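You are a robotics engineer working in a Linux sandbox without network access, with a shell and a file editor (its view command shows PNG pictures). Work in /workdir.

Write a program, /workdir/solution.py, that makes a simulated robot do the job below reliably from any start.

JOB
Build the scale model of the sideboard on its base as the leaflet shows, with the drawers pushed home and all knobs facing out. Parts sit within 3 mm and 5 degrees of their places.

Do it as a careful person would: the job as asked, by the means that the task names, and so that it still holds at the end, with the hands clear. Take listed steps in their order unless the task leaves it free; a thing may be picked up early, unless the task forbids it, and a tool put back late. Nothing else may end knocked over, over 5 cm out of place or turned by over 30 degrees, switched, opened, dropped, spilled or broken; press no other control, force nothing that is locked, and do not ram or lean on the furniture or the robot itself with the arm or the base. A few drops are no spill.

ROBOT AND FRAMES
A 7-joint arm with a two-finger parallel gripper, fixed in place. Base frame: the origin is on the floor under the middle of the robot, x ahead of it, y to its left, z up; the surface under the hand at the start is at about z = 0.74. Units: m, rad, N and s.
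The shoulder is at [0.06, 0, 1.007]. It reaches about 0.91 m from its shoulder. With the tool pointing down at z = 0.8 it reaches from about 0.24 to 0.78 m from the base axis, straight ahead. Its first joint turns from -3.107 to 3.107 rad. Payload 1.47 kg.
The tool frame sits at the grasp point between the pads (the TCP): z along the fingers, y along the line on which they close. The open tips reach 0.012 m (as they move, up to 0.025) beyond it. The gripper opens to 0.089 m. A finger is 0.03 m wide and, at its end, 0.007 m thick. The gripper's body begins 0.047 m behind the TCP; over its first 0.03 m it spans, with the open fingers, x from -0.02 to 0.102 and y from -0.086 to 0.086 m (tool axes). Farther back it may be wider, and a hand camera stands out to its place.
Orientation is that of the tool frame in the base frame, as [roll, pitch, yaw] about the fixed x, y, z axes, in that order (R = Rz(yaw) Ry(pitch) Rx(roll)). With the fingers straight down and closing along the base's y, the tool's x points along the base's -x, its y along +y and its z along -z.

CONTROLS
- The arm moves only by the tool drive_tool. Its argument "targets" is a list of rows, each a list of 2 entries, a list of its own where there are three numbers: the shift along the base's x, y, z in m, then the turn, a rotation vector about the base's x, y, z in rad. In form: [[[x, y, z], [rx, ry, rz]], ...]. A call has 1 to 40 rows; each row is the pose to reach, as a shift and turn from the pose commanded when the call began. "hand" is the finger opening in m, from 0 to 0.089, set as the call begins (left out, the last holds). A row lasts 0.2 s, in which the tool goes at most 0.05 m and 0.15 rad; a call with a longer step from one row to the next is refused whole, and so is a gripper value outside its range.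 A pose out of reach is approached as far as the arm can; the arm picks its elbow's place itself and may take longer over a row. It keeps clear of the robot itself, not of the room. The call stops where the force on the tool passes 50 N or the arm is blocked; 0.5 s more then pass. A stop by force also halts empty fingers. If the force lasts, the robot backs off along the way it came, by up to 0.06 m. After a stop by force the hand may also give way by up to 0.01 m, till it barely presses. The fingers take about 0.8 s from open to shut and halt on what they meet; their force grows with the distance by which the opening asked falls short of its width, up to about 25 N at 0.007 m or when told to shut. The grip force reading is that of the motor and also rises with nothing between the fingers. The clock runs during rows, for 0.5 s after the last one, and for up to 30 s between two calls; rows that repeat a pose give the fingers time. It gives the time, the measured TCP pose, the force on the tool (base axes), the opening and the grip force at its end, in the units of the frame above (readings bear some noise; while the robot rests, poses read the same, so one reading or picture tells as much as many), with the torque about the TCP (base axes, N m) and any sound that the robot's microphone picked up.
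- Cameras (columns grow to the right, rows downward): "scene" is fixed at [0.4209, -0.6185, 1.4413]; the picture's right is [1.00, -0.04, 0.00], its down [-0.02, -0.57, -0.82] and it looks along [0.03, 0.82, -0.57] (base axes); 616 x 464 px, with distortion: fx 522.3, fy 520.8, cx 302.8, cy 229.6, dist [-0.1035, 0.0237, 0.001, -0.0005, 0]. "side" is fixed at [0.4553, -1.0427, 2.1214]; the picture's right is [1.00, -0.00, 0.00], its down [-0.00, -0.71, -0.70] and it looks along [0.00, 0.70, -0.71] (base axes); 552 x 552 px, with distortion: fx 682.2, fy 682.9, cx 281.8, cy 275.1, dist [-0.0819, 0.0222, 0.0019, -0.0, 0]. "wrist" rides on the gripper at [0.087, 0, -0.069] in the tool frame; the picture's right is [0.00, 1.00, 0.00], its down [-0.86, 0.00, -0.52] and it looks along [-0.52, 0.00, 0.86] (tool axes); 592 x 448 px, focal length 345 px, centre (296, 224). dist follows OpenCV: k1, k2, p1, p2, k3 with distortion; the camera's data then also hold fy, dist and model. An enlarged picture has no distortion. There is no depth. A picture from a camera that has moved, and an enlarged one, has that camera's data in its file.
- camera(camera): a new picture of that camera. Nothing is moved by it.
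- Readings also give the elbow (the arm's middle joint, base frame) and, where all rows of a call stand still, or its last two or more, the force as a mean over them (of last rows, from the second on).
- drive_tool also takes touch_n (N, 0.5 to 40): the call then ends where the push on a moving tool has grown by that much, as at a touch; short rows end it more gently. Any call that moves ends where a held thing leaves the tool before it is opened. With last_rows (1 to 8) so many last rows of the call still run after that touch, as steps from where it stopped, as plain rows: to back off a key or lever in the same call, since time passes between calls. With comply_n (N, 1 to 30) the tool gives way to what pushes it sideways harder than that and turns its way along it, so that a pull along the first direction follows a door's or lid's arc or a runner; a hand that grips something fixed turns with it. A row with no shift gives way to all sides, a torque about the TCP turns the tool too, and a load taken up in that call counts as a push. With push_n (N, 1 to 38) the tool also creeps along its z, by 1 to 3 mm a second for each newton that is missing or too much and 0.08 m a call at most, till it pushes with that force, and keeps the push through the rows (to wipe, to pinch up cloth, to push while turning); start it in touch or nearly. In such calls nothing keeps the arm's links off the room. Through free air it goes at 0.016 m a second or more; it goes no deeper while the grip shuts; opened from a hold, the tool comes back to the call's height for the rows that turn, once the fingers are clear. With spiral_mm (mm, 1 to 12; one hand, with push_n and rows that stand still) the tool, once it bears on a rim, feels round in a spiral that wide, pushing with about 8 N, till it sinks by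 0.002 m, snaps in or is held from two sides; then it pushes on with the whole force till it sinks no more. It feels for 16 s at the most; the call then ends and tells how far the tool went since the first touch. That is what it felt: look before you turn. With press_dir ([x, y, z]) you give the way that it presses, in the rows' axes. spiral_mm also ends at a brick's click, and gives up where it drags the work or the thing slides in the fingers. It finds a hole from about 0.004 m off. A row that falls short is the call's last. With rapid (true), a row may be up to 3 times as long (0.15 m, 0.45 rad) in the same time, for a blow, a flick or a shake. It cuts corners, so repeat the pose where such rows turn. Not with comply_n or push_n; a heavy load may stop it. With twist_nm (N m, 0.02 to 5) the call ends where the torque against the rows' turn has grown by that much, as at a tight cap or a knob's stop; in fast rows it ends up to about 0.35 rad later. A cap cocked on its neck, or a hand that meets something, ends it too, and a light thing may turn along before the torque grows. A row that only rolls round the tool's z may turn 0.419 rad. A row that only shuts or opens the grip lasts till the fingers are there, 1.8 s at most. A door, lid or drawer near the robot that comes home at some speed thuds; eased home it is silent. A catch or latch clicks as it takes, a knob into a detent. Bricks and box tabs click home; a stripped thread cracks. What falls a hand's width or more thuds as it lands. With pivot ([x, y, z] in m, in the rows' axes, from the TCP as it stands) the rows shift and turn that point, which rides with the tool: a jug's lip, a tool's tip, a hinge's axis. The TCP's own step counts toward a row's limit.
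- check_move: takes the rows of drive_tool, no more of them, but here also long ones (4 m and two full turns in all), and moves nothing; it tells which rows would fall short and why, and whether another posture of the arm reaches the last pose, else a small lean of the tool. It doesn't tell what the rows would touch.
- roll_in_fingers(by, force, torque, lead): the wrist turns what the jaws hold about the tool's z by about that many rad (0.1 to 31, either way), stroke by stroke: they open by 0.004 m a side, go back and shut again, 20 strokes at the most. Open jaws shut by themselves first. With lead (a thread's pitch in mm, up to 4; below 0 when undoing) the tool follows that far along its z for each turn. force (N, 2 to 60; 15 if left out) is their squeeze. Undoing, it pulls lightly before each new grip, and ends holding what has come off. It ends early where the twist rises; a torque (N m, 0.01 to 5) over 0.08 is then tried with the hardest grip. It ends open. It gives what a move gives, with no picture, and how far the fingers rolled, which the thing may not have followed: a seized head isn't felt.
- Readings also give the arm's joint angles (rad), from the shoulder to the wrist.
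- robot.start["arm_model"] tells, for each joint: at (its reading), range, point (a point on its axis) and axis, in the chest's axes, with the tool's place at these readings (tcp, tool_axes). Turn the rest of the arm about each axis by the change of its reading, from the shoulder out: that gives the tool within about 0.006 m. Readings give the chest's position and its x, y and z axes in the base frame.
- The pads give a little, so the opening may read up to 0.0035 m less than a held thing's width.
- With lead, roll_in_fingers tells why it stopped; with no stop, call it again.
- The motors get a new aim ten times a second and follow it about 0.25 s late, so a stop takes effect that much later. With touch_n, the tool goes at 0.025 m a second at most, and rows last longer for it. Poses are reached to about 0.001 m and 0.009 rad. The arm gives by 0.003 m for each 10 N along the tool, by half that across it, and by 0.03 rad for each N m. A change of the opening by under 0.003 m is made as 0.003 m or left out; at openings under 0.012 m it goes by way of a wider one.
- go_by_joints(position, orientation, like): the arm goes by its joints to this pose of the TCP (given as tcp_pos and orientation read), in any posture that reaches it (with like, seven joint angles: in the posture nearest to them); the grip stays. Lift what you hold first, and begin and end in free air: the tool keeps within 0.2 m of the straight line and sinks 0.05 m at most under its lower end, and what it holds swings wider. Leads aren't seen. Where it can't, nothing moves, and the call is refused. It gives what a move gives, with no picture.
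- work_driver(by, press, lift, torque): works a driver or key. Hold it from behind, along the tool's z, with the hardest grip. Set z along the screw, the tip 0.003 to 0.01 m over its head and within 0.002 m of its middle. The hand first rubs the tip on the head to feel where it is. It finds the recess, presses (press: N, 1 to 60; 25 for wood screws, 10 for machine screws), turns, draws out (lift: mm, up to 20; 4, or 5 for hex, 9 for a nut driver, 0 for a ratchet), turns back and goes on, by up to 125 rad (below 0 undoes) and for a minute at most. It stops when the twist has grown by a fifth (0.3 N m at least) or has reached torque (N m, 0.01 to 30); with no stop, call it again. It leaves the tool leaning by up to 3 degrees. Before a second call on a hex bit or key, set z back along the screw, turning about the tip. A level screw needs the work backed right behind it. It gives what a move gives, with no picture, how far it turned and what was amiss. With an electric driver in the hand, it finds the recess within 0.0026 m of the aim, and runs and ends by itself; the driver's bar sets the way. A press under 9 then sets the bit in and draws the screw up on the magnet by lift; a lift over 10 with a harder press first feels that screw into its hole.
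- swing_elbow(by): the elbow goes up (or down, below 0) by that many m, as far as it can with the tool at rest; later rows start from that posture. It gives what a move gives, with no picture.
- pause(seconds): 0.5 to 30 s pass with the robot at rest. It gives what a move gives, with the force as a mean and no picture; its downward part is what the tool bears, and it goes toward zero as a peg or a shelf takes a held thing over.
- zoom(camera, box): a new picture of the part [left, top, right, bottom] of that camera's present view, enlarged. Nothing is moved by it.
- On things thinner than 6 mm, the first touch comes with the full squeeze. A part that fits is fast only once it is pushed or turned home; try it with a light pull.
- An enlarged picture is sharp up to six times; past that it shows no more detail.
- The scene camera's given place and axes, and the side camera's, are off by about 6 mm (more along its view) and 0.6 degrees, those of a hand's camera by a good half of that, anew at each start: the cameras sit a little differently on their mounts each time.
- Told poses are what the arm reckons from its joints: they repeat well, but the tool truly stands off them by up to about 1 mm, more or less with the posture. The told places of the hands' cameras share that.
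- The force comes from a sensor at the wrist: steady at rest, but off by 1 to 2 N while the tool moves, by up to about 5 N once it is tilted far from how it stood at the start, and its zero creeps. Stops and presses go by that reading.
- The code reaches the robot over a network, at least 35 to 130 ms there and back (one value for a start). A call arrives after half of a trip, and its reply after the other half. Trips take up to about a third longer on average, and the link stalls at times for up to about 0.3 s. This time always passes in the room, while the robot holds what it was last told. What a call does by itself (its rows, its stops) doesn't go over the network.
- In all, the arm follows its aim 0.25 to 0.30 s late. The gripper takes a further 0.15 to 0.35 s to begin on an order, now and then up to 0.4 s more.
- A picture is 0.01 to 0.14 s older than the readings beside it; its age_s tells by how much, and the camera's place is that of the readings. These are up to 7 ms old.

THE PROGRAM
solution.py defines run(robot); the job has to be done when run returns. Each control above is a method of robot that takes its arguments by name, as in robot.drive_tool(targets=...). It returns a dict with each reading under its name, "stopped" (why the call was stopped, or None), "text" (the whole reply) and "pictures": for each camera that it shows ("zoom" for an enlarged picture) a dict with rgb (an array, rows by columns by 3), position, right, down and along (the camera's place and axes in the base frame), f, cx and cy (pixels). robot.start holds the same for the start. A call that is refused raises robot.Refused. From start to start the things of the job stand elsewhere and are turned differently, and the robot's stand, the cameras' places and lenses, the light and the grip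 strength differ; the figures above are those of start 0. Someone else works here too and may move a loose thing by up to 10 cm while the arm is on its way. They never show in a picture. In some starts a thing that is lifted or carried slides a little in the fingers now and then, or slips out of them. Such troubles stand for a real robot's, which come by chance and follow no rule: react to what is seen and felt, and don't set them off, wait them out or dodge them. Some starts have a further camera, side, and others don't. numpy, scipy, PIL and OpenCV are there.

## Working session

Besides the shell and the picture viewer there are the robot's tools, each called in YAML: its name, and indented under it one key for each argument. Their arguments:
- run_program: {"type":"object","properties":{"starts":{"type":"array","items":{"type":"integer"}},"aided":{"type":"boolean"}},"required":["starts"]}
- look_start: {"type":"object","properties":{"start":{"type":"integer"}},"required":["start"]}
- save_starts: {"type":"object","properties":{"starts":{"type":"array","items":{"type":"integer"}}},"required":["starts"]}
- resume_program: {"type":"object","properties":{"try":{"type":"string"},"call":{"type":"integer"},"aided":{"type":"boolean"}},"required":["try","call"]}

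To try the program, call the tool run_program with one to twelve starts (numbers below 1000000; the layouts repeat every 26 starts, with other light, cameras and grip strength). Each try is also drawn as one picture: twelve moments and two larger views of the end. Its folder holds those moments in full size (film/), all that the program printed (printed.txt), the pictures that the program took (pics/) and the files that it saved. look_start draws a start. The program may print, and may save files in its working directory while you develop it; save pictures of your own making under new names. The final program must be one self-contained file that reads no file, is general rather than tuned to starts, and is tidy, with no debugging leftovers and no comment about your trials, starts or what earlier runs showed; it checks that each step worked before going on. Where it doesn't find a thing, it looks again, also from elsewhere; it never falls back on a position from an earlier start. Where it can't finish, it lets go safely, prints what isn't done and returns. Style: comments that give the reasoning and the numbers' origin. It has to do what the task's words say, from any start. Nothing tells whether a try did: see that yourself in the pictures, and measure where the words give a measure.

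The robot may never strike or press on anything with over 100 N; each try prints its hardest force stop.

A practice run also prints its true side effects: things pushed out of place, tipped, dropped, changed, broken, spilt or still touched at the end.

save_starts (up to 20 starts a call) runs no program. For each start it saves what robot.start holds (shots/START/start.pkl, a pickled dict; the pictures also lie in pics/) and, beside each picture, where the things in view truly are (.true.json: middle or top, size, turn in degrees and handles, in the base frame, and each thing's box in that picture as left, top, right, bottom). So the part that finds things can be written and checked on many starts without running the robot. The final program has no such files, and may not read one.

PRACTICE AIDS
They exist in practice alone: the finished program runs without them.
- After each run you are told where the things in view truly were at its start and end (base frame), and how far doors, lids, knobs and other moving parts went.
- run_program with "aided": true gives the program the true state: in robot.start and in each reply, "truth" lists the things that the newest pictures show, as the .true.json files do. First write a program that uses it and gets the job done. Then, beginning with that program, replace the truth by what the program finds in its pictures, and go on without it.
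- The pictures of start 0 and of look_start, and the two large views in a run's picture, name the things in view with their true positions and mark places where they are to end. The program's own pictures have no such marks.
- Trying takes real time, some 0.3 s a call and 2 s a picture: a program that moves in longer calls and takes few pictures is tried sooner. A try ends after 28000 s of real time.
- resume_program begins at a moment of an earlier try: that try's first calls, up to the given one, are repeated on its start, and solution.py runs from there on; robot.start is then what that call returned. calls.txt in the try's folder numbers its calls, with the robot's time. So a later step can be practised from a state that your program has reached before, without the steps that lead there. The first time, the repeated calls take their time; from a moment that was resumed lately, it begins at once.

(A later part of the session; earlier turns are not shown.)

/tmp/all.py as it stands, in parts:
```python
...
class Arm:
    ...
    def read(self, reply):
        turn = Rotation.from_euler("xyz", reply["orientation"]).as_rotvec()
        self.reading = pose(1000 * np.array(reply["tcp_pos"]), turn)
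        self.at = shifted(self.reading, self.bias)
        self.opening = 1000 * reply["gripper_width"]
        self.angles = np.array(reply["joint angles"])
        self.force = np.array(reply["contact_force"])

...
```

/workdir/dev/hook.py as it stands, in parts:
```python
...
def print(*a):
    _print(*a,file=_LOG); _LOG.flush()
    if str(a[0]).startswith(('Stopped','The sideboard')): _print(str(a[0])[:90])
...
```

```bash
cd /workdir; cat src/e_bench.py; cat dev/hook.py; cat dev/t_shelf3.py
```

```text
# ---------------------------------------------------------------------------- the bench

BENCH_TOP = Solids.of([block(3000, 3000, (TABLE - 100, TABLE))])
ON_BENCH = pose(TABLE * Z)
# Along and across the base, this covers all of the bench that the arm reaches.
WORK_AREA = (-750, 800), (-350, 480)


class Part(Thing):
    """A part of the kit, or a holder; home is the pose at which it was first found."""

    def __init__(self, kind, frame):
        super().__init__(kind.shape, frame, kind)
        self.home, self.seated, self.strayed = frame, False, False


def resting(shape, turn=np.eye(4)):
    """The pose of the shape, turned so, on the bench top under the robot's origin."""
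    return shifted(turn, (TABLE - shape.solids.at(turn).span(Z)[0]) * Z)


def levelled(kind, frame):
    """The pose, made level if a board lies nearly so, and set on the bench if it nearly touches it."""
    if kind in BOARDS and abs(frame[2, 1]) > np.cos(np.radians(2.5)):
        frame = turned(frame, frame[:3, 3], np.cross(frame[:3, 1], Z) * frame[2, 1], np.degrees(1))
    sunk = TABLE - kind.shape.solids.at(frame).span(Z)[0]
    return shifted(frame, sunk * Z * (sunk > -1.5))


def colours_at(views, points, blockers):
    """For each point, the sum of its colours in the views that show it."""
    return sum(view.colours(points) * view.shows(points, blockers)[:, None] for view in views)


def redness(views, points):
    """(R - G) / (R + G) at each point: below 0 on the green bench, about 0.2 on the dark wood."""
    red, green, _ = colours_at(views, points, Solids()).T
    return (red - green) / (red + green + 1)


def likeness(views, kind, fit, blockers):
    """The evidence for a part that stands in a rack. Grooves and knobs have few edges, so their colours count too."""
    if kind is END:
        # Its top is evenly bright across, where a divider's second pair of grooves is half as bright.
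        outer, middle = (colours_at(views, apply(fit.frame, [(x, -35, 45), (x, 35, 45)]), blockers) for x in (-3.4, 0))
        return fit.evidence + 150 * outer.sum() / (middle.sum() + 1)
    if kind is DOOR:
        # The knob has a tinge of purple: by this measure 0.05 more than what shows where there is none.
        points = apply(fit.frame, list(itertools.product((-2, 0, 2), (-6, -8), [38.5])))
        knob = colours_at(views, points, blockers + kind.body.solids.at(fit.frame)).sum(0)
        return fit.evidence + 600 * knob @ (1, -2, 1) / (knob.sum() + 1)
    return fit.evidence


class Bench:
    """What stands where, and the looks by which it is found out."""

    def __init__(self, arm):
        self.arm, self.base, self.fixtures, self.holders, self.parts = arm, None, [], [], []
        self.green = self.top = None
        self.cameras = [Camera(arm.robot, name) for name in arm.robot.start["pictures"] if name != "wrist"]

    def things(self, *without):
        return [thing for thing in self.fixtures + self.holders + self.parts if thing not in without]

    def obstacles(self, *without):
        return BENCH_TOP + solids_of(self.things(*without))

    def holder_of(self, part):
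        return next((holder for holder in self.holders if holder.solids().gap(part.solids()) < 2), None)

    def load_of(self, holder):
        """The holder and the parts that move with it."""
        return [holder] + [part for part in self.parts if self.holder_of(part) is holder]

    def at_hand(self, kind):
        """The loose parts of a kind, without those that another lies on."""
        def clear_of(part, other):
            lifted = part.shape.solids.at(shifted(part.frame, 6 * Z))
            return other is part or lifted.gap(other.solids()) > min(0, part.solids().gap(other.solids())) - 2

        loose = [part for part in self.parts if part.kind is kind and not part.seated]
        return [part for part in loose if all(clear_of(part, other) for other in loose)] or loose

    def move_to_view(self, point, away, **choices):
        obstacles = self.obstacles()
        self.arm.travel(self.arm.view_poses(point, away, obstacles, **choices)[0], obstacles, opening=WIDEST)

    def look_at(self, point, away, points=(), **choices):
        self.move_to_view(point, away, **choices)
        return self.arm.look(points)

    def watch(self, points, margin=15.0):
        """A view of the points from each fixed camera."""
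        return [View(camera.picture(camera.whole.told, points, margin), camera.lens, self.arm.solids())
                for camera in self.cameras]

    def sweep(self, bearings, radius):
        """Pictures straight down from 0.6 m above the bench, well above all that stands on it."""
        tools = [self.arm.joints.from_polar([bearing, radius, TABLE + 490, 0, 0, -31.1]) for bearing in bearings]
        if distance(tools[-1], self.arm.at) < distance(tools[0], self.arm.at):
            tools.reverse()
        views = []
        for tool in tools:
            self.arm.travel(tool, self.obstacles(), opening=WIDEST)
            views.append(self.arm.look())
        return views

    def detect(self, plan, shape, rest, count, known, headings=360, plausible=lambda frame: True):
        """Up to count good fits of the shape that overlap neither each other nor the known things."""
        blockers, spread = solids_of(known), leeway(6, 6, 0.7, 0.3, 0.3, 4)
        fits = []
        for guess in plan.candidates(shape, rest, 3 + 2 * count, headings):
            # From above, a drawer looks much the same whichever way it is turned.
            for turn in (0, 90, 180, 270) if shape is DRAWER.shape else (0,):
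                start = turned(guess, guess[:3, 3], Z, turn)
                fits.append(refine(plan.views, shape, start, spread, blockers, reaches=(6, 3, 2)))
        found = []
        for fit in sorted(fits, key=lambda fit: -fit.evidence):
            solids = shape.solids.at(fit.frame)
            if len(found) < count and fit.score > 0.62 and solids.gap(blockers) > -4 and plausible(fit.frame):
                found.append(fit)
                blockers += solids
        return found

    def find_base(self, views):
        def fits_from(guess):
            # Until the camera's seat is known the views disagree, so each is fitted by itself.
            return [refine([view], BASE, guess, leeway(6, 6, 3, 0.3, 0.3, 4), Solids(), reaches=(8, 5, 3, 2))
                    for view in views]

        guesses = Plan(views, np.eye(4), (-300, 850), (-850, 850)).candidates(BASE, pose(BASE_TOP * Z), 5, 180)
        fits = max(map(fits_from, guesses), key=lambda fits: sum(fit.evidence for fit in fits))
        best = max(fits, key=lambda fit: fit.evidence)
        if best.evidence < 25:
            raise Trouble("the base is not to be seen")
        frame = pose((*best.frame[:2, 3], BASE_TOP)) @ spin(Z, heading(best.frame[:3, 0]))
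        self.base = Thing(BASE, frame if frame[:2, 1] @ frame[:2, 3] > 0 else frame @ spin(Z, 180))

    def calibrate(self, views):
        """Fits the base, which is level and at a known height, together with the camera's seat.

        It takes views from near and far, with the hand turned as it will be at work. The seat is
        off by up to 10 mm, too far for the edges to draw it in. So the base is first found in
        each view by itself: the shift of the camera that makes these agree is the first guess.
        """
        lens, base = self.arm.camera.lens, self.base
        lens.offset = np.eye(4)
        rows, places, close_ups = [np.r_[0, 0, 0, 3 * Z]], [3 * BASE_TOP], []
        for x, away, roll, slant in ((0, 330, 0, 0), (-90, 240, 90, 31), (0, 240, 0, 31), (90, 240, -90, 31)):
            view = self.look_at(apply(base.frame, (x, 0, 0)), away, rolls=(roll, 0), slants=(slant, 15))
            fit = locate([view], BASE, base.frame, leeway(24, 24, 12, 0, 0, 1), leeway(5, 5, 5, 0.3, 0.3, 1),
                         Solids(), step=2.0)
            close_ups.append(view)
            if fit.score > 0.7:
                rows += list(np.c_[-view.told[:3, :3], np.eye(3)])
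                places += list(fit.frame[:3, 3])
        guess = np.linalg.lstsq(np.r_[rows, 0.1 * np.eye(6)[:3]], np.r_[places, 0, 0, 0], rcond=None)[0]
        lens.offset = pose(guess[:3])
        fit = refine(views + close_ups, BASE, pose((*guess[3:5], BASE_TOP), turn_of(base.frame)),
                     leeway(8, 8, 0.3, 0.05, 0.05, 2), Solids(), reaches=(6, 4, 3, 2, 1, 0.6), calibrate=True)
        if fit.score < 0.75:
            lens.offset = np.eye(4)
            raise Trouble("the base does not fit its pictures")
        base.frame = fit.frame

    def find_leaflet(self, views):
        """It stands somewhere behind the base and matters only as an obstacle."""
        def fit_from(frame, span):
            return locate(views, LEAFLET, frame, leeway(span, span, 0, 0, 0, span / 3.5), leeway(8, 8, 1, 0.5, 0.5, 3),
                          Solids(), step=5.0)

        guesses = [self.base.frame @ pose((x, y, TABLE - BASE_TOP)) for x in (-160, 0, 160) for y in (180, 330)]
        fits = [fit_from(fit_from(guess, 80).frame, 30) for guess in guesses]
        best = max(fits, key=lambda fit: fit.shown * (fit.score - 0.4))
        return [Thing(LEAFLET, best.frame)] if best.score > 0.45 else []

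    def map_top(self, views):
        """Notes where the bare green top shows, on a 10 mm grid; its hull is the bench's outline."""
        grid = np.array(list(itertools.product(range(-700, 700, 10), range(-400, 300, 10), [TABLE - BASE_TOP])))
        points = apply(self.base.frame, grid)
        red = redness(views, points)
        green = (red < np.percentile(red, 15) / 2).reshape(140, 70).astype(np.uint8)
        green = cv2.morphologyEx(green, cv2.MORPH_OPEN, np.ones((3, 3))).ravel() > 0
        self.top = cv2.convexHull(points[green, :2].astype(np.float32))
        # It will be bare, too, where the loose parts and their shadows are now.
        covered = solids_of(self.parts).grown(30.0).contain(points) & [self.inside(point) > 0 for point in points]
        self.green = points[green | covered, :2]

    def inside(self, point):
        """How far the point lies within the bench's outline."""
        return cv2.pointPolygonTest(self.top, (float(point[0]), float(point[1])), True)

    def bare_spots(self, size, part):
        """Poses, square to the base, on patches of this size that are free for the part; the handiest first."""
        scaled = 2 * self.green @ self.base.frame[:2, :2] / size
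        filled = cKDTree(scaled).query_ball_point(scaled, 1.0, p=np.inf, return_length=True)
        patch, things, taken = Solids.of([block(*size, (TABLE, TABLE + 50))]), solids_of(self.things(part)), []
        for k in np.argsort(np.abs(np.linalg.norm(self.green - self.arm.joints.shoulder[:2], axis=1) - 520)):
            if filled[k] >= 0.97 * filled.max() and all(np.linalg.norm(scaled[k] - other) > 0.85 for other in taken):
                spot = pose((*self.green[k], 0)) @ spin(Z, heading(self.base.frame[:3, 0]))
                if patch.at(spot).gap(things) > 5:
                    taken.append(scaled[k])
                    yield spot

    def find_kit(self, views):
        """The holders and the loose parts, roughly. Until stock is taken, a holder counts as full."""
        plan = Plan(views, self.base.frame, *WORK_AREA)
        holders, parts = [], []
        for kind in (TRAY, BOARD_RACK, WALL_RACK):
            found = self.detect(plan, kind.full, ON_BENCH, 1, self.fixtures + holders, 360 if kind is TRAY else 180)
            if not found:
                raise Trouble(f"the {kind.name} is not to be seen")
            holders.append(Part(kind, found[0].frame))
            holders[-1].shape = kind.full

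        def dark(frame):
            return np.median(redness(views, apply(frame, np.linspace((-170, 0, 6), (170, 0, 6), 30)))) > 0.06

        for kind, count, options in ((PLANK, 2, {"headings": 180, "plausible": dark}), (DRAWER, 3, {})):
            known = self.fixtures + holders + parts
            found = self.detect(plan, kind.shape, resting(kind.shape), count, known, **options)
            if len(found) < count:
                raise Trouble(f"a {kind.name} is not to be seen")
            parts += [Part(kind, fit.frame) for fit in found]
        self.holders, self.parts = holders, parts

    def take_stock(self, thing):
        """Looks down on a holder from three sides and tells which part stands in which spot."""
        holder = thing.kind
        spots = np.array([spot[:3, 3] for spot in holder.spots])
        along = np.eye(3)[np.ptp(spots, axis=0).argmax()]
        top = holder.full.solids.span(Z)[1] * Z
        corners = thing.solids().corners()
        views = [self.look_at(apply(thing.frame, top + offset * along), 230, corners) for offset in (-90, 0, 90)]
        thing.frame = refine(views, holder.full, thing.frame, leeway(3, 3, 0.5, 0.2, 0.2, 1), self.obstacles(thing),
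                             reaches=(3, 2, 1)).frame
        merits, fits = {}, {}
        for k, spot in enumerate(holder.spots):
            blockers = Shape.joined(holder.members[:k + 1] + holder.members[k + 2:]).solids.at(thing.frame)
            for kind in set(holder.kinds):
                # Uprights may lean in their slots, about their feet.
                foot = thing.frame @ spot @ pose(kind.shape.solids.span(Z)[0] * Z)
                spans = leeway(1, 1, 0, 0, 4 * (holder is WALL_RACK), 0)
                turns = (0,) if any(turn[2, 2] > 0 for turn in kind.alike[1:]) else (0, 180)
                ways = [locate(views, kind.shape, thing.frame @ spot @ spin(Z, turn), spans,
                               leeway(2, 2, 0.5, 2, 2, 1), blockers, foot) for turn in turns]
                rated = [likeness(views, kind, fit, blockers) for fit in ways]
                merits[k, kind], fits[k, kind] = max(rated), ways[np.argmax(rated)]
        kinds = max(itertools.permutations(holder.kinds), key=lambda order: sum(map(merits.get, enumerate(order))))
        thing.shape = holder.shape
        self.parts += [Part(kind, fits[k, kind].frame) for k, kind in enumerate(kinds)]

    def settle(self, camera, views):
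        """Corrects a fixed camera's pose by what the hand camera has found; gives whether that worked."""
        things = [thing for thing in self.things() if thing.shape is not LEAFLET]
        whole, told = Shape.joined([(thing.shape, thing.frame) for thing in things]), camera.whole.told
        # It is told to within about 6 mm and 0.6 degrees; the search covers three times that.
        fit = locate(views, whole, np.eye(4), leeway(0, 0, 0, 2, 2, 2), leeway(6, 6, 12, 0.5, 0.5, 0.5),
                     self.obstacles(*things), told, step=4.0)
        camera.lens.offset = inverse(told) @ inverse(fit.frame) @ told
        return fit.score > 0.6

    def survey(self):
        """Finds everything; while something is missing, pictures from other places are added."""
        views, calibrated = [], False
        for bearings, radius in ((range(-90, 109, 33), 560), (range(-75, 106, 30), 420), (range(-80, 101, 20), 640)):
< truncated lines 268-350 >
...dence)

        swaps = {tuple(np.abs(turn).round().ravel()): turn for turn in kind.mistakes()}.values()
        bodies = best_first((refine(views, kind.body, guess @ turn, spread, blockers, reaches=(8, 5, 2, 1))
                             for guess in [part.frame, *guesses] if room(guess, 12.0) for turn in swaps), 9.0)
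        fits = best_first((refine(views, kind.shape, body.frame @ turn, spread, blockers, reaches=(6, 3, 2, 1, 0.6))
                           for body in bodies[:3] for turn in kind.mistakes()), 5.0)
        stay = refine(views, kind.shape, part.frame, spread / 4, blockers)
        # A few edges fit by chance almost anywhere, so a new pose needs about a whole view's worth.
        # Where its other ways round look the same, it keeps the one it had.
        best = max([stay] + [fit for fit in fits if fit.evidence > 50],
                   key=lambda fit: fit.evidence + 30 * (fit is stay))
        print("  recognised", [(round(float(f.score), 2), round(f.shown), f.frame[:3, 3].round().tolist()) for f in [stay] + fits[:3]])  # DEV
        if best.score < 0.7:
            return False
        part.frame = levelled(kind, best.frame)
        return True

    def flat_guesses(self, plan, kind):
        """Likely poses of a part that lies on the bench, or flat on a holder, on the base or on the model."""
        thinnest_first = sorted(zip(kind.size, (spin(Y, 90), spin(X, 90), UPRIGHT)), key=lambda side: side[0])
        rests = [resting(kind.body, turn) for _, turn in thinnest_first[:1 if kind is PLANK else 3]]
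        guesses = [guess for rest in rests for guess in plan.candidates(kind.body, rest, 10, 180)]
        bearers, underside = self.obstacles().grown(4.0), -kind.size.min() / 2 * Z
        for thing in [self.base, *self.holders[:1], *[part for part in self.parts if part.seated][:1]]:
            raised = plan.candidates(kind.body, shifted(rests[0], (thing.solids().span(Z)[1] - TABLE) * Z), 25, 180)
            guesses += [guess for guess in raised if bearers.contain(guess[None, :3, 3] + underside)[0]][:6]
        return guesses

    def search_near(self, views, part, middle):
        """Brings the things round the middle up to date, then looks for the part among the edges that are left."""
        for holder in self.holders:
            if np.linalg.norm(holder.frame[:3, 3] - middle) < 200:
                self.follow_holder(views, holder, part)
        self.remeasure(views, middle, part, part)
        strays, room = Strays(views, middle, self.things(part)), self.room_for(part)
        guesses = self.flat_guesses(Plan(views, pose(middle), (-300, 300), (-300, 300)), part.kind)
        for span in (70, 150):
            low, high = np.r_[middle[:2] - span, TABLE], middle + (span, span, 75)
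            guesses += strays.poses(part.kind.body, low, high, room)[:8]
        found = self.recognise(views, part, guesses)
        if found:
            self.remeasure(views, part.frame[:3, 3], part)
        return found

    def look_about(self, middle):
        """Six views of a spot from places far apart, and those of the fixed cameras."""
        arm = self.arm
        tools = arm.view_poses(middle, 300, self.obstacles())
        chosen, views = tools[:1], []
        while len(chosen) < min(6, len(tools)):
            chosen.append(max(tools, key=lambda tool: min(distance(tool @ MOUNT, other @ MOUNT) for other in chosen)))
        for tool in sorted(chosen, key=lambda tool: arm.joints.polar(tool)[3]):
            arm.travel(tool, self.obstacles(), opening=WIDEST)
            # The arm may hide the spot from the fixed cameras, so they look at the start and at the end.
            views += [arm.look()] + (self.watch(middle, 170.0) if not views else [])
        return views + self.watch(middle, 170.0)

    def find_again(self, part, spot):
        """Looks for a part that has fallen or been moved: round the spot first, then all over the bench."""
        part.strayed = True
        for radius in (560, 420, 640, None):
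            over_base = self.base.solids().gap(Solids(np.eye(3), spot, (0, 0, 500))) < 0
            middle = np.r_[spot[:2], 45 + (BASE_TOP if over_base else TABLE)]
            if self.search_near(self.look_about(middle), part, middle):
                return
            if radius:
                views = self.sweep(range(-84, 109, 16), radius)
                self.recognise(views, part, self.flat_guesses(Plan(views, self.base.frame, *WORK_AREA), part.kind))
                spot = part.frame[:3, 3]
        raise Trouble(f"the {part.kind.name} is lost")
# ---- dev hook
import pickle as _pickle, sys as _sys, traceback as _tb, time as _time
_LOG=open('log.txt','w'); _N=[0]; _REC=[]; _DEPTH=[0]; _T=[0.0]
_print=print
def print(*a):
    _print(*a,file=_LOG); _LOG.flush()
    if str(a[0]).startswith(('Stopped','The sideboard')): _print(str(a[0])[:90])
def _ps(F):
    return '(%.1f %.1f %.1f | %.1f %.1f %.1f)'%(*F[:3,3],*np.degrees(turn_of(F)))
def _name(shape):
    for k,v in globals().items():
        if v is shape or getattr(v,'shape',None) is shape or getattr(v,'full',None) is shape: return k
    return 'guide'
def _wrap(fn):
    def inner(views,shape,start,*a,**k):
        _DEPTH[0]+=1
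        try: fit=fn(views,shape,start,*a,**k)
        finally: _DEPTH[0]-=1
        caller=_sys._getframe(1).f_code.co_name
        if _DEPTH[0]==0 and caller not in ('detect','fit_from','<genexpr>'):
            print('    #%d %s %s %s pics %s score %.2f shown %d d=%s'%(len(_REC),caller,fn.__name__,_name(shape),[v.number for v in views][-3:],fit.score,fit.shown,_ps(inverse(start)@fit.frame)))
            _REC.append(dict(caller=caller,fn=fn.__name__,views=[v.number for v in views],shape=_name(shape),start=start,args=[_plain(x) for x in a],kw={n:_plain(x) for n,x in k.items()},frame=fit.frame,tolds=[v.told for v in views],guide=_plain(shape) if _name(shape)=='guide' and len(shape.points)<4000 else None))
        return fit
    return inner
def _plain(x):
    if isinstance(x,Solids): return ('Solids',x.axes,x.centres,x.halves)
    if isinstance(x,Shape): return ('Shape',_plain(x.solids),*[getattr(x,n).astype(np.float32) for n in ('points','tangents','normals','chamfers','weights')])
    return x
refine=_wrap(refine); locate=_wrap(locate)
_VIEWS=[]; _vinit=View.__init__
_LENSES=[]
def _init(self,picture,lens,robot=Solids()):
    _vinit(self,picture,lens,robot); self.number=len(_VIEWS)
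    if lens not in _LENSES: _LENSES.append(lens)
    _VIEWS.append(dict(png=cv2.imencode('.jpg',picture['rgb'],[1,97,cv2.IMWRITE_JPEG_SAMPLING_FACTOR,cv2.IMWRITE_JPEG_SAMPLING_FACTOR_444])[1],told=self.told,f=self.focal,c=self.centre,robot=_plain(robot),lens=_LENSES.index(lens),call=_R[0].n))
View.__init__=_init
_CALLS=[]
class _Robot:
    def __init__(s,r): s.r=r; s.start=r.start; s.Refused=r.Refused; s.n=0
    def __getattr__(s,name):
        f=getattr(s.r,name)
        def call(**k):
            rep=f(**k); s.n+=1; _T[0]=rep.get('time_s',_T[0])
            _CALLS.append((s.n,name,k,{a:b for a,b in rep.items() if a not in ('pictures','truth')}))
            if rep.get('stopped'): print('      call %d t=%.0f %s stopped: %s F=%s w=%.1f'%(s.n,_T[0],name,rep['stopped'][:150],rep.get('contact_force'),1000*rep.get('gripper_width',0)))
            extra=[l for l in rep.get('text','').split('\n') if any(w in l.lower() for w in ('sound','heard','short','thud','click'))]
            if extra and not rep.get('stopped'): print('      call %d t=%.0f text: %s'%(s.n,_T[0],' | '.join(extra)[:200]))
            return rep
        return call
def _trace(cls,name,show):
    f=getattr(cls,name)
    def inner(self,*a,**k):
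        print('%s call %d t=%.0f cpu=%.0f: %s'%(name,_R[0].n,_T[0],_time.process_time(),show(self,*a)))
        return f(self,*a,**k)
    setattr(cls,name,inner)
_R=[None]
_trace(Builder,'pick',lambda s,p,g,pl:'%s at %s tilt %.0f cost %.2f w %.0f d %.0f tool %s'%(p.kind.name,_ps(p.frame),np.degrees(np.arccos(np.clip(p.frame[2,2],-1,1))),g.cost,g.width,g.depth,np.round(s.arm.joints.polar(p.frame@g.tool))))
_trace(Builder,'put',lambda s,p,g:'%s w=%.1f q=%s'%(_ps(inverse(s.bench.base.frame)@g),s.arm.opening,s.arm.angles.round(1)))
_trace(Builder,'fill',lambda s,p:'===== %s lens %s'%(p.kind.name,_ps(s.arm.camera.lens.offset)))
_trace(Builder,'drag',lambda s,p,t,e:'%s by %s turn %.0f tool %s'%(p.kind.name,(e-p.frame)[:3,3].round(),angle_between(e,p.frame),np.round(s.arm.joints.polar(t))))
_trace(Builder,'raise_board',lambda s,p,r:'tilt %.0f z %.0f swing %.0f open %.0f lean %.0f tool %s'%(np.degrees(np.arccos(min(1,abs(p.frame[2,1])))),p.frame[2,3],angle_between(r.frame,p.frame),r.opening,np.degrees(np.arccos(-r.start[2,2])),np.round(s.arm.joints.polar(r.start))))
_trace(Builder,'push_home',lambda s,p,pl:'%s'%(p.kind.name))
_trace(Builder,'set_down',lambda s,*p:'')
_trace(Arm,'unfold',lambda s:'q=%s'%s.angles.round(1))
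_trace(Bench,'find_again',lambda s,p,spot:'%s at %s spot %s'%(p.kind.name,_ps(p.frame),np.round(spot)))
_STATES=[]
def _state(b):
    return dict(base=b.base.frame,fixtures=[(_name(t.shape),t.frame) for t in b.fixtures+b.holders],green=b.green,top=b.top,
        parts=[(_name(p.shape),p.frame,p.seated) for p in b.parts])
_fill=Builder.fill
def _fill2(self,place):
    _STATES.append(_state(self.bench))
    _fill(self,place)
Builder.fill=_fill2
_DROPS=[]; _search_near=Bench.search_near
def _search_near2(self,views,part,middle,*a):
    _DROPS.append(dict(part=self.parts.index(part),last=pose(middle),h=0,k=0,views=[v.number for v in views],state=_state(self),truth=None))
    _pickle.dump(_DROPS,open('drops.pkl','wb'))
    ok=_search_near(self,views,part,middle,*a)
    _DROPS[-1]['found']=part.frame if ok else None; _pickle.dump(_DROPS,open('drops.pkl','wb'))
    print('  search_near pics',[v.number for v in views],ok,_ps(part.frame),'cpu=%.0f'%_time.process_time())
    return ok
Bench.search_near=_search_near2
_recover=Builder.recover
def _recover2(self,part,place):
    if 0: _print(('trouble t=%.0f %s'%(_T[0],_sys.exc_info()[1]))[:120])
    _R[0].camera(camera='scene')
    _recover(self,part,place)
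Builder.recover=_recover2
_run=run
def run(robot):
    _R[0]=_Robot(robot)
    try: _run(_R[0])
    except Exception:
        t=_tb.format_exc(); print(t); _print(t[-400:])
    finally:
        _pickle.dump(dict(views=_VIEWS,rec=_REC,states=_STATES,lenses=[l.offset for l in _LENSES],calls=_CALLS,start={k:v for k,v in robot.start.items() if k!="pictures"}),open('rec.pkl','wb'))
        _print('end t=%.0f cpu=%.0f'%(_T[0],_time.process_time()))
from dev.t_plan2 import *
import sys
from scipy.optimize import minimize
R=pickle.load(open('runs/054_start17/rec.pkl','rb'))
# layout: far wide shelf x,y,turn; base x,y,turn; rack of uprights x,y,turn
FAR=[(17,243,753,-26,414,343,-45,54,511,-56),(19,247,791,-72,414,414,-45,40,560,-45),(20,325,728,-74,485,343,-45,142,494,-55),(21,345,670,-20,555,272,-45,187,458,-43),(22,248,760,-45,449,379,-45,70,530,-45),(23,257,786,-51,449,449,-45,102,580,-39),(24,664,565,-90,535,150,-90,404,496,-95),(10,181,777,-41,414,414,-45,65,545,-61),(15,215,727,-38,414,343,-45,39,509,-59),(1,216,781,-39,414,414,-45,50,550,-41),(25,212,718,-33,414,343,-45,76,481,-28),(3,642,288,-113,486,-100,-90,367,222,-88)]
def world(c,left):
    n,x,y,a,bx,by,ba,rx,ry,ra=c
    b=bench_from(R['states'][6],R)
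    ch=pose((bx,by,BASE_TOP))@spin(Z,ba)@inverse(b.base.frame)
    b.parts=[p for p in b.parts if p.seated]
    for t in b.fixtures+b.parts: t.frame=ch@t.frame
    fr=pose((x,y,761))@spin(Z,a)
    tray=Part(TRAY,shifted(fr@pose((47,-48,0)),-21*Z))
    b.holders=[tray,Part(WALL_RACK,pose((rx,ry,TABLE))@spin(Z,ra))]
    for kind,xx,yy in left: b.parts.append(Part(kind,tray.frame@pose((xx,yy,21))))
    return b,tray
def settle(kind,x,y,yaw,left):
    L=kind.size[0]
    pts=np.array([(u,v,-3) for u in np.linspace(-L/2,L/2,47) for v in np.linspace(-28,28,57)])
    def H(p):
        h=np.zeros(len(p)); X_,Y_=p[:,0],p[:,1]
        h[(abs(X_)<104)&(abs(Y_)<66)]=4; h[(abs(X_)<105)&(abs(Y_)<66)&(abs(Y_)>30)]=18
        for k,xx,yy in left: h[(abs(X_-xx)<k.size[0]/2)&(abs(Y_-yy)<28)]=24
        return h
    def fr(t): return pose((x,y,0),np.r_[t,0])@spin(Z,yaw)
    def z(t):
        p=apply(fr(t),pts); return (H(p)-p[:,2]).max()
    t=np.zeros(2); best=z(t); step=0.02
    while step>0.002:
        c=[t+step*np.array([np.cos(a),np.sin(a)]) for a in np.radians(np.arange(0,360,15))]
        v=[z(q) for q in c]; k=np.argmin(v)
        if v[k]<best-1e-3 and np.linalg.norm(c[k])<0.6: t,best=c[k],v[k]
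        else: step/=2
    return shifted(fr(t),best*Z)
def follow(b,part,tray):
    pl=Planner(b.arm.joints,b); out=[]; t0=time.process_time()
    place=[q for q in (p.at(b.base.frame) for p in STEPS[2] if p.kind is part.kind)][1]
    pulled=False
    for it in range(8):
        s=pl.next_step([part],place)
        if isinstance(s,Pull):
            out.append('PULL %.0f'%np.linalg.norm(s.shift))
            for t in b.load_of(s.tray): t.frame=shifted(t.frame,s.shift)
            continue
        if s is None: out.append('NONE'); break
        if isinstance(s,Drag):
            out.append('drag %.0f z%.0f'%(distance(s.end,part.frame),s.end[2,3]-TABLE)); part.frame=s.end
            continue
        g=s.grasp; out.append(f"{'place' if s.place is place else 'stage'} w{g.width:.0f} r{np.degrees(np.arcsin(abs(g.tool[2,1]))):.0f} p{np.degrees(np.arcsin(abs(g.tool[2,0]))):.0f} d{g.depth:.0f} c{s.cost:.1f}")
        if s.place is place: break
        part.frame=s.goal
    return ' | '.join(out)+' (%.0fs)'%(time.process_time()-t0)
W,N=WIDE_SHELF,NARROW_SHELF
ORDER=[(W,-47,-48),(W,-47,48),(N,62,-48),(N,62,48)]
def one(seed):
    rng=np.random.default_rng(seed); c=FAR[seed%len(FAR)]
    k=rng.choice([0,1,1,1,2,3,3]); kind,x,y=ORDER[k]; left=ORDER[k+1:]
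    b,tray=world(c,left)
    x+=rng.normal(0,12); y+=rng.uniform(-60,35) if y>0 else rng.uniform(-35,30); yaw=rng.normal(0,6)
    local=settle(kind,x,y,yaw,left)
    part=Part(kind,tray.frame@local); b.parts.append(part); part.strayed=True
    if part.solids().gap(b.holders[1].solids())<0: return None
    return f"{seed} L{c[0]} {kind.name[0]} ({x:.0f},{y:.0f},{local[2,3]:.0f}) yaw {yaw:.0f} tilt {np.degrees(np.arcsin(-local[1,2])):.0f}: "+follow(b,part,tray)
def plain(job):
    c,k=job; kind,x,y=ORDER[k]; b,tray=world(c,ORDER[k+1:]); part=Part(kind,tray.frame@pose((x,y,21))); b.parts.append(part)
    return f"L{c[0]} {kind.name[0]}: "+follow(b,part,tray)
if __name__=='__main__':
    with mp.Pool(2) as p:
        if sys.argv[1]=='plain':
            for o in p.imap(plain,[(c,k) for c in FAR for k in (1,3)],1): print(o)
        else:
            seeds=range(int(sys.argv[1]),int(sys.argv[2])) if sys.argv[1]!='s' else list(map(int,sys.argv[2:]))
            res=[o for o in p.imap(one,seeds,1) if o]
            for o in res:
                if 'NONE' in o or 'drag' in o or sys.argv[1]=='s': print(o)
            print(sum('NONE' in o for o in res),'of',len(res))
```

```bash
cd /workdir; cat > /tmp/sh.py <<'E'
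import glob,re,collections
st=collections.defaultdict(lambda:[0,0,[]])
for f in sorted(glob.glob('runs/0[45]*/log.txt')+glob.glob('runs/060*/log.txt')):
    L=open(f).read().split('\n')
    for i,l in enumerate(L):
        m=re.match(r'pick call \d+ t=\d+ cpu=\d+: (wide|narrow) shelf at \((.*?)\) tilt (\d+) cost ([\d.]+) w (\d+) d (\d+) tool \[(.*)\]',l)
        if not m: continue
        if int(m[3]) not in (0,1,179,180): continue
        t=m[7].split()
        bad=None
        for l2 in L[i+1:]:
            if l2.startswith(('pick','fill')): break
            if l2.startswith('Trying'): bad=l2; break
        k=(m[1],m[5],m[6],m[4]); st[k][0]+=1
        if bad: st[k][1]+=1; st[k][2].append(f.split('/')[1].replace('_start','s')+':'+bad.split('shelf ')[-1][:14])
for k in sorted(st): print(k,st[k][0],st[k][1],st[k][2][:8])
E
python3 /tmp/sh.py; grep -n "roll" /tmp/src_v13/d_kit.py | head; for s in 1005 1011; do grep -E "^(pick|Trying|drag|Leav)" runs/060_start$s/log.txt | grep -v -E "end|divider" | cut -c1-200 | head -12; done
```

```text
('narrow', '56', '10', '0.00') 73 1 ['058s263:is not in its ']
('narrow', '56', '10', '0.40') 4 0 []
('narrow', '56', '10', '0.90') 6 0 []
('narrow', '56', '11', '4.00') 1 0 []
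('narrow', '56', '12', '1.75') 1 0 []
('narrow', '56', '13', '2.50') 1 0 []
('narrow', '56', '5', '2.50') 2 0 []
('wide', '56', '10', '0.00') 76 0 []
('wide', '56', '10', '0.40') 4 0 []
('wide', '56', '10', '0.90') 3 0 []
('wide', '56', '10', '1.50') 1 0 []
('wide', '56', '10', '2.25') 1 0 []
('wide', '56', '11', '3.40') 1 0 []
('wide', '56', '11', '4.40') 1 1 ['054s17:Trying again: ']
('wide', '56', '11', '4.90') 3 0 []
('wide', '56', '11', '5.50') 1 1 ['051s183:has slid too f']
('wide', '56', '12', '1.00') 1 0 []
('wide', '56', '12', '2.65') 2 0 []
('wide', '56', '12', '3.25') 1 0 []
('wide', '56', '12', '3.90') 1 0 []
('wide', '56', '13', '3.40') 1 0 []
('wide', '56', '13', '3.50') 1 0 []
('wide', '56', '5', '2.90') 1 1 ['048s167:Trying again: ']
16:    def __init__(self, point, up, axis, width, depths, cost=0.0, rolls=(0,), lever=0.0, steepest=60):
18:        self.depths, self.cost, self.rolls, self.lever = depths, cost, rolls, lever
23:    """The tool's pose in the part's frame. It is pitched about the closing axis, and rolled off it."""
27:    def __init__(self, handle, turn, depth, flip, pitch, roll):
32:        tool = square @ spin(X, roll)
37:        self.depth = depth + handle.width / 2 * abs(np.sin(np.radians(roll)))
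45:        self.lever = handle.lever * (not roll)
51:        self.cost = handle.cost + handle.depths.index(depth) + abs(pitch) / 20 + abs(roll) / 4
69:            self.alike, handle.depths, (-1, 1), handle.pitches, handle.rolls)]
114:    handles = [Handle((x, 0, 3), Z, Y, 56, depths, 1.5 * (x > 0), {-roll, roll}) for x in (0, length / 2 - 18)grep: runs/060_start1005/log.txt: No such file or directory
grep: runs/060_start1011/log.txt: No such file or directory
```

```bash
cd /workdir; sed -n 262,352p src/e_bench.py; cat src/c_arm.py
```

```text
        return fit.score > 0.6

    def survey(self):
        """Finds everything; while something is missing, pictures from other places are added."""
        views, calibrated = [], False
        for bearings, radius in ((range(-90, 109, 33), 560), (range(-75, 106, 30), 420), (range(-80, 101, 20), 640)):
            views += self.sweep(bearings, radius)
            try:
                if not calibrated:
                    self.find_base(views)
                    self.fixtures = [self.base] + self.find_leaflet(views)
                    self.calibrate(views)
                    self.fixtures = [self.base] + (self.find_leaflet(views) or self.fixtures[1:])
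                    calibrated = True
                self.find_kit(views)
                self.map_top(views)
                break
            except Trouble as trouble:
                missing = trouble
        else:
            raise missing
        outline = solids_of([self.base] + self.holders).corners()
        watched = []
        for holder in sorted(self.holders, key=lambda holder: heading(holder.frame[:3, 3])):
            self.take_stock(holder)
            watched.append(self.watch(outline, 30.0))
        self.cameras = [camera for camera, views in zip(self.cameras, zip(*watched)) if self.settle(camera, views)]

    def review(self):
        """Looks at the whole model; gives whether all that was seated is still there. What has gone counts as loose."""
        def shown_in(views, part):
            fit = refine(views, part.shape, part.frame, leeway(1, 1, 1, 1, 1, 1), self.obstacles(part))
            print(f"  review {part.kind.name} {fit.score:.2f} {fit.shown:.0f}")  # DEV
            # An empty place scores up to 0.6, from its neighbours' edges.
            return fit.score > 0.62 or fit.shown < 30

        middle, corners = apply(self.base.frame, 50 * Z), self.base.solids().grown(50.0).corners()
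        overview = self.watch(corners) + [self.look_at(middle, 330, rolls=(135, -135, 90, -90, 0), slants=(31, 15))]
        seated = [part for part in self.parts if part.seated]
        for part in seated:
            # Shade can hide the few edges that one side shows, so a part in doubt is looked at from all round.
            part.seated = shown_in(overview, part) or shown_in(self.look_about(part.frame[:3, 3]), part)
        return all(part.seated for part in seated)

    def follow_holder(self, views, holder, missing=None):
        """Finds a holder anew, since it is loose, and moves its parts with it."""
        moving = self.load_of(holder)
        whole = Shape.joined([(thing.shape, inverse(holder.frame) @ thing.frame)
                              for thing in moving if thing is not missing])
        known = self.things(missing, *moving)
        fit = refine(views, whole, holder.frame, leeway(3, 3, 0.3, 0.1, 0.1, 2), solids_of(known), reaches=(4, 2, 1))
        if fit.score < 0.6:
            plan = Plan(views, holder.frame @ spin(Z, -60), (-300, 300), (-300, 300))
            fit = next(iter(self.detect(plan, whole, ON_BENCH, 1, known, 120)), Fit(holder.frame))
        change = fit.frame @ inverse(holder.frame)
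        for thing in moving:
            thing.frame = change @ thing.frame

    def remeasure(self, views, middle, part, *unseen):
        """Measures the loose parts that this one may have knocked; an upright leans in its slot by up to 9 degrees."""
        for other in self.parts:
            if other is not part and not other.seated and np.linalg.norm(other.frame[:3, 3] - middle) < 100:
                foot = other.frame @ pose(other.shape.solids.span(Z)[0] * Z)
                spans = leeway(3, 3, 0, 0, 12 * (other.kind in (END, DIVIDER)), 0)
                fit = locate(views, other.shape, other.frame, spans, leeway(2, 2, 0.5, 1, 2, 2),
                             self.obstacles(other, *unseen), foot)
                if fit.score > 0.6:
                    other.frame = fit.frame

    def room_for(self, part):
        """Gives a test of whether the part could lie at a pose, if it may overlap others by so much."""
        # It may stand in a holder's slot, reach 3.4 mm into the model's grooves, and push loose parts aside.
        loose = [other for other in self.parts if other is not part and not other.seated]
        solid = self.obstacles(part, *self.holders, *loose)
        taken = sum((other.kind.body.solids.at(other.frame).grown(1.5) for other in loose), solids_of(self.holders))

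        def test(frame, overlap=6.0):
            return (self.inside(frame[:3, 3]) > 0 and not taken.contain(frame[None, :3, 3])[0]
                    and part.kind.body.solids.at(frame).gap(solid, 0.0) > -overlap)

        return test

    def recognise(self, views, part, guesses):
        """Takes the best of the guesses at the part's body, tried each way round; gives whether one fits."""
        kind, blockers, spread, room = part.kind, self.obstacles(part), leeway(4, 4, 4, 6, 6, 6), self.room_for(part)

        def best_first(fits, overlap):
            borne = [fit for fit in fits if kind.shape.solids.at(fit.frame).gap(blockers) < 5]
            return sorted((fit for fit in borne if room(fit.frame, overlap)), key=lambda fit: -fit.evidence)

        swaps = {tuple(np.abs(turn).round().ravel()): turn for turn in kind.mistakes()}.values()
# ---------------------------------------------------------------------------- the arm

OUT_OF_REACH = "out of reach"
# The mast behind the robot's left shoulder and the head on it, triangulated with the fixed cameras.
MAST = Solids.of([block((-138, -74), (135, 199), (TABLE, 1580)), block((-120, 0), (55, 280), (1480, 1600))])


class Kinematics:
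    """The arm's joints, from the model that the robot gives at the start."""

    def __init__(self, start):
        model, chest = start["arm_model"], np.eye(4)
        chest[:3, :3] = np.transpose(start["chest axes"])
        chest[:3, 3] = 1000 * np.array(start["chest position"])
        self.zero, self.limits = np.array(model["at"]), np.array(model["range"])
        self.points = apply(chest, 1000 * np.array(model["point"]))
        self.axes = np.array(model["axis"]) @ chest[:3, :3].T
        self.axes /= np.linalg.norm(self.axes, axis=1, keepdims=True)
        self.tool = chest @ pose(1000 * np.array(model["tcp"]),
                                 Rotation.from_matrix(np.transpose(model["tool_axes"])).as_rotvec())
        self.shoulder = self.points[1]
        # The sixth joint can be as far from the shoulder as the straight arm is long. It lies
        # behind the TCP and off the tool's axis, on the side that the last joint turns it to.
        self.length = np.linalg.norm(self.points[3] - self.shoulder) + np.linalg.norm(self.points[5] - self.points[3])
        wrist = apply(inverse(self.tool), self.points[5])
        self.behind, self.aside = -wrist[2], np.hypot(*wrist[:2])

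    def spare_reach(self, tool):
        """How much further the arm could stretch with the tool at this pose."""
        shoulder = apply(inverse(tool), self.shoulder)
        return self.length - np.hypot(np.hypot(*shoulder[:2]) - self.aside, shoulder[2] + self.behind)

    def forearm(self, tool):
        """A bar from the wrist halfway to the shoulder. The elbow may swing to the side, but is never much lower."""
        wrist = apply(tool, -self.behind * Z)
        back = self.shoulder - wrist
        return Solids(np.linalg.qr(np.c_[back, Z, X])[0], wrist + back / 4, (np.linalg.norm(back) / 4 + 40, 65, 100))

    def within_reach(self, tool):
        """The pose, drawn in towards the robot as far as is needed to reach it."""
        inward = (self.shoulder - tool[:3, 3]) * (1, 1, 0)
        for share in np.arange(0, 0.6, 0.004):
            if self.spare_reach(shifted(tool, share * inward)) > 3:
                break
        return shifted(tool, share * inward)

    def forward(self, angles):
        turns = Rotation.from_rotvec(self.axes * (angles - self.zero)[:, None]).as_matrix()
        frame, link, points, axes = np.eye(4), np.eye(4), [], []
        for point, axis, turn in zip(self.points, self.axes, turns):
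            points.append(apply(frame, point))
            axes.append(frame[:3, :3] @ axis)
            link[:3, :3], link[:3, 3] = turn, point - turn @ point
            frame = frame @ link
        return frame @ self.tool, np.array(points), np.array(axes)

    def polar(self, tool):
        """Bearing and radius about the first joint, height, then the tool's roll and lean.

        A roll of 0 has the camera on the far side. The last joint follows the roll, and cannot
        pass through 180 degrees, where the camera faces the robot.
        """
        out = tool[:3, 3] - self.shoulder
        relative = spin(Z, -heading(out)) @ tool @ spin(X, 180)
        lean = np.cross(Z, relative[:3, 2])
        lean *= np.arccos(np.clip(relative[2, 2], -1, 1)) / (np.linalg.norm(lean) + 1e-12)
        roll = heading((pose(turn=-lean) @ relative)[:3, 0])
        return np.array([heading(out), np.hypot(*out[:2]), tool[2, 3], roll, *np.degrees(lean[:2])])

    def from_polar(self, polar):
        bearing, radius, height, roll, *lean = polar
        return (pose((*self.shoulder[:2], height)) @ spin(Z, bearing) @ pose((radius, 0, 0), np.radians([*lean, 0]))
                @ spin(Z, roll) @ spin(X, 180))

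    def posture(self, tool):
        """Joint angles for the pose with the elbow straight up, or None."""
        if self.spare_reach(tool) < 2:
            return None
        bearing, _, _, roll, *_ = self.polar(tool)
        angles, free = np.array([np.radians(bearing), 0.2, 0, 1.5, 0, 1.3, -np.radians(roll)]), [0, 1, 3, 4, 5, 6]
        for _ in range(40):
            reached, points, axes = self.forward(angles)
            # A radian is weighed as 300 mm, about the length of the hand.
            error = np.r_[tool[:3, 3] - reached[:3, 3], 300 * turn_of(tool @ inverse(reached))]
            if np.linalg.norm(error) < 0.3:
                inside = (angles > self.limits[:, 0] + 0.05) & (angles < self.limits[:, 1] - 0.05)
                return angles if inside.all() else None
            slope = np.r_[np.cross(axes, reached[:3, 3] - points).T, 300 * axes.T][:, free]
            step = slope.T @ np.linalg.solve(slope @ slope.T + 25 * np.eye(6), error)
            angles[free] += step * min(1.0, 0.5 / np.abs(step).max())
        return None

    def strain(self, tool):
        """0 for an easy pose; it grows near the limits of reach and roll and with a straight wrist."""
        angles = self.posture(tool)
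        # The arm turns its wrist over rather than bend it backwards, and may then run into a joint's end.
        # The forearm meets the mast with the wrist at x = -0.12 m.
        if angles is None or abs(angles[6]) > 2.85 or angles[5] < 0.1 or apply(tool, -self.behind * Z)[0] < -80:
            return np.inf
        return (max(0.0, 1 - self.spare_reach(tool) / 15) + 2 * max(0.0, abs(angles[6]) - 2.3)
                + 8 * max(0.0, 0.35 - angles[5]) + max(0.0, abs(angles[4]) - 1.2))


class Arm:
    """Moves the hand and takes its pictures.

    Poses are kept in the frame that the camera's told pose implies: that reading has no noise,
    while the TCP's reading has a small steady offset from it and some noise.
    """

    def __init__(self, robot):
        self.robot, self.joints, self.camera = robot, Kinematics(robot.start), Camera(robot, "wrist")
        # The reading has 0.15 mm of noise; its offset may be 0.7 mm and the mount's 3 mm.
        self.normal, self.right = np.diag(np.repeat([0.15 / 0.7, 0.15 / 3], 3) ** 2), np.zeros(6)
        self.bias = np.zeros(3)
        self.read(robot.start)
        self.aim = self.at
        self.anchor(robot.start["pictures"]["wrist"])

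    def read(self, reply):
        turn = Rotation.from_euler("xyz", reply["orientation"]).as_rotvec()
        self.reading = pose(1000 * np.array(reply["tcp_pos"]), turn)
        self.at = shifted(self.reading, self.bias)
        self.opening = 1000 * reply["gripper_width"]
        self.angles = np.array(reply["joint angles"])
        self.force = np.array(reply["contact_force"])

    def anchor(self, picture):
        """Takes the pose from a picture, and corrects the aim, which the next rows start from.

        The reading's offset stays put in the room and the mount's turns with the tool, so least
        squares over all pictures tell them apart. Each move ends about 0.3 mm and 0.15 degrees
        off its aim, anew each time, so only a third of a difference of that size is taken over.
        """
        tool = told_camera(picture) @ inverse(MOUNT)
        rows = np.c_[np.eye(3), tool[:3, :3]]
        self.normal += rows.T @ rows
        self.right += rows.T @ (tool - self.reading)[:3, 3]
        self.bias, mount = np.linalg.solve(self.normal, self.right).reshape(2, 3)
        self.at = tool @ pose(-mount)
        share = 0.35 if distance(self.at, self.aim) < 1.3 and angle_between(self.at, self.aim) < 0.6 else 1.0
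        self.aim = blend(self.aim, self.at, share)

    def look(self, points=()):
        """A view of the hand camera, enlarged to the points."""
        picture = self.camera.picture(self.at @ MOUNT, points, 12.0)
        self.anchor(picture)
        return View(picture, self.camera.lens, fingers(self.opening).grown(0.7).at(self.at))

    def solids(self):
        """The mast, the hand, and the links as bars 130 mm thick: what may be in the fixed cameras' way."""
        points = self.joints.forward(self.angles)[1]
        whole = MAST + hand(self.opening).at(self.at)
        for start, end in itertools.pairwise([points[1] - 300 * Z, points[1], points[3], points[5]]):
            axes = np.linalg.qr(np.c_[end - start, X, Y])[0]
            whole += Solids(axes, (start + end) / 2, (np.linalg.norm(end - start) / 2 + 50, 65, 65))
        return whole

    def follow(self, path, **options):
        """Drives through the poses; gives the reason if the robot stops on the way."""
        path = list(path)
        while path:
            rows = []
            # A call has 40 rows at most, and a rotation vector is only clear below half a turn.
            while path and len(rows) < 40 and angle_between(path[0], self.aim) < 170:
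                last = path.pop(0)
                rows.append([((last - self.aim)[:3, 3] / 1000).tolist(), turn_of(last @ inverse(self.aim)).tolist()])
            reply = self.robot.drive_tool(targets=rows, **options)
            self.read(reply)
            if reply["stopped"] or OUT_OF_REACH in reply["text"]:
                self.aim = self.at
                if "left the tool" in (reply["stopped"] or ""):
                    raise Trouble("the part slipped out of the fingers")
                return reply["stopped"] or OUT_OF_REACH
            self.aim = last
        return None

    def go(self, goal, step=45.0, rest=1, **options):
        """A straight move; the last row is repeated to let the arm, which follows late, come to rest."""
        return self.follow(line(self.aim, goal, step) + [goal] * rest, **options)

    def feel(self, goal, force=5.0):
        """A straight move that ends at a touch; gives how far short of the goal it ended.

        A stop takes effect 0.25 s late, so the first and last 9 mm, where touches are due, go at
        7.5 mm/s. 5 N is well above the sensor's error of 2 N and too little to shift a held part.
        """
        way = goal[:3, 3] - self.aim[:3, 3]
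        way /= np.linalg.norm(way) + 1e-9
        rows = line(self.aim, goal, 1.5)
        rows = rows[:6] + rows[6:-6][2::3] + rows[6:][-6:]
        if not self.follow(rows + [goal], touch_n=force):
            return 0.0
        left = max(0.0, (goal - self.at)[:3, 3] @ way)
        self.aim = shifted(goal, -left * way)
        return left

    def rub(self, path, force):
        """Follows the path while pressing down; the first rows give the force time to build up."""
        self.follow([self.aim] * 3 + path, push_n=force, press_dir=[0, 0, -1])
        self.aim = self.at

    def grip(self, opening):
        self.follow([self.aim], hand=opening / 1000)

    def rise(self, height):
        """Goes straight up, as far as the arm's reach allows."""
        path = [self.aim]
        for rise in np.arange(40, height + 40 - self.aim[2, 3], 40):
            path += line(path[-1], self.joints.within_reach(shifted(self.aim, rise * Z)), 48.0)
        self.follow(path)

    def unfold(self):
        """Goes by the joints, high over the bench, into the posture with the elbow up and the camera far out."""
        bearing = self.joints.polar(self.aim)[0]
        self.rise(TABLE + 420)
        for limit, radius in itertools.product((70, 35, 0), (520, 440)):
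            goal = self.joints.from_polar([np.clip(bearing, -limit, limit), radius, TABLE + 460, 0, 0, 0])
            try:
                self.read(self.robot.go_by_joints(
                    position=(goal[:3, 3] / 1000).tolist(), like=self.joints.posture(goal).tolist(),
                    orientation=Rotation.from_matrix(goal[:3, :3]).as_euler("xyz").tolist()))
            except self.robot.Refused:
                continue
            self.aim = self.at
            return

    def routes(self, goal):
        """Ways to the goal: up, round the first joint and down; the low and direct ones first."""
        first, last = self.joints.polar(self.aim), self.joints.polar(goal)
        for rise, radius in sorted(itertools.product(range(0, 330, 20), (2000, 520, 400)),
                                   key=lambda way: way[0] + 60 * (way[1] < 2000) + 30 * (way[1] < 500)):
            corners = [first]
            for end, inward in ((first, False), (first, True), (last, True), (last, False)):
                corner = end.copy()
                corner[2] = max(first[2], last[2]) + rise
                corner[1] = min(end[1], radius) if inward else end[1]
                corners.append(corner)
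            corners.append(last)
            path = [self.aim]
            for start, end in zip(corners, corners[1:]):
                change = np.abs(end - start)
                length = np.linalg.norm([np.radians(change[0]) * max(start[1], end[1]), change[1], change[2]])
                turn = abs((end - start)[0] + (end - start)[3]) + np.hypot(*change[4:])
                count = int(np.ceil(max(length / 42, turn / 7.5) - 0.01))
                for k in range(1, count + 1):
                    between = self.joints.within_reach(self.joints.from_polar(start + (end - start) * k / count))
                    path += line(path[-1], between, 48.0)
                # A repeated row keeps the arm, which follows late, from cutting the corner.
                path += path[-1:] * (count > 0)
            yield path + line(path[-1], goal, 48.0)

    def free_route(self, goal, body, obstacles):
        def room(tool):
            return (body.at(tool) + self.joints.forearm(tool)).gap(obstacles, 25.0)

        def clear(tool, margin):
            near_ends = [gap - 1.5 + 0.5 * np.linalg.norm((tool - end)[:2, 3]) for end, gap in ends]
            return room(tool) > min(margin, *near_ends)

        ends = [(end, room(end)) for end in (self.aim, goal)]
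        # 20 mm covers tracking and the obstacles' uncertainty; less has to do right over the ends and in tight spots.
        for margin in (20.0, 6.0, 0.0):
            for path in self.routes(goal):
                if all(clear(tool, margin) for leg in itertools.pairwise(path) for tool in line(*leg, 22.0)):
                    return path[1:]
        raise Trouble("there is no free way for the hand")

    def travel(self, goal, obstacles, load=None, opening=None):
        """Goes to the goal through free air, with the load (in the tool frame) clear of everything."""
        # The fingers may take 1.5 s to move, which is longer than a short way lasts.
        if opening is not None and opening < self.opening and fingers(self.opening).at(goal).gap(obstacles) < 10:
            self.grip(opening)
        body, options = hand(self.opening) + (load or Solids()), {}
        if opening is not None:
            body, options = body + fingers(opening), {"hand": opening / 1000}
        # The elbow wanders, as the third joint shows, until the first joint is at its end.
        for wound_up in (load is None and abs(self.angles[2]) > 0.7, True):
            if wound_up:
                self.unfold()
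            stopped = self.follow(self.free_route(goal, body, obstacles), **options)
            if stopped != OUT_OF_REACH:
                break
        if stopped:
            raise Trouble(f"the arm stopped on its way: {stopped}")

    def view_poses(self, point, away, obstacles, rolls=(0, 45, -45, 90, -90, 135, -135), slants=(0, 15, 31, -15, -30)):
        """Poses from which the camera sees the point; the easy ones, and those listed early, first."""
        options = []
        for (rank, slant), (order, roll) in itertools.product(enumerate(slants), enumerate(rolls)):
            upright = spin(Z, heading(point - self.joints.shoulder) + roll) @ spin(X, 180)
            tool = upright @ spin(Y, np.degrees(np.arcsin(-MOUNT[0, 2])) - slant)
            tool = shifted(tool, point - apply(tool @ MOUNT, (0, 0, away)))
            if (hand(WIDEST).at(tool) + self.joints.forearm(tool)).gap(obstacles) > 20:
                options.append((0.3 * rank + 0.05 * order + self.joints.strain(tool), tool))
        tools = [tool for cost, tool in sorted(options, key=lambda option: option[0]) if cost < np.inf]
        if not tools:
            raise Trouble("the camera cannot get over the spot")
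        return tools
```

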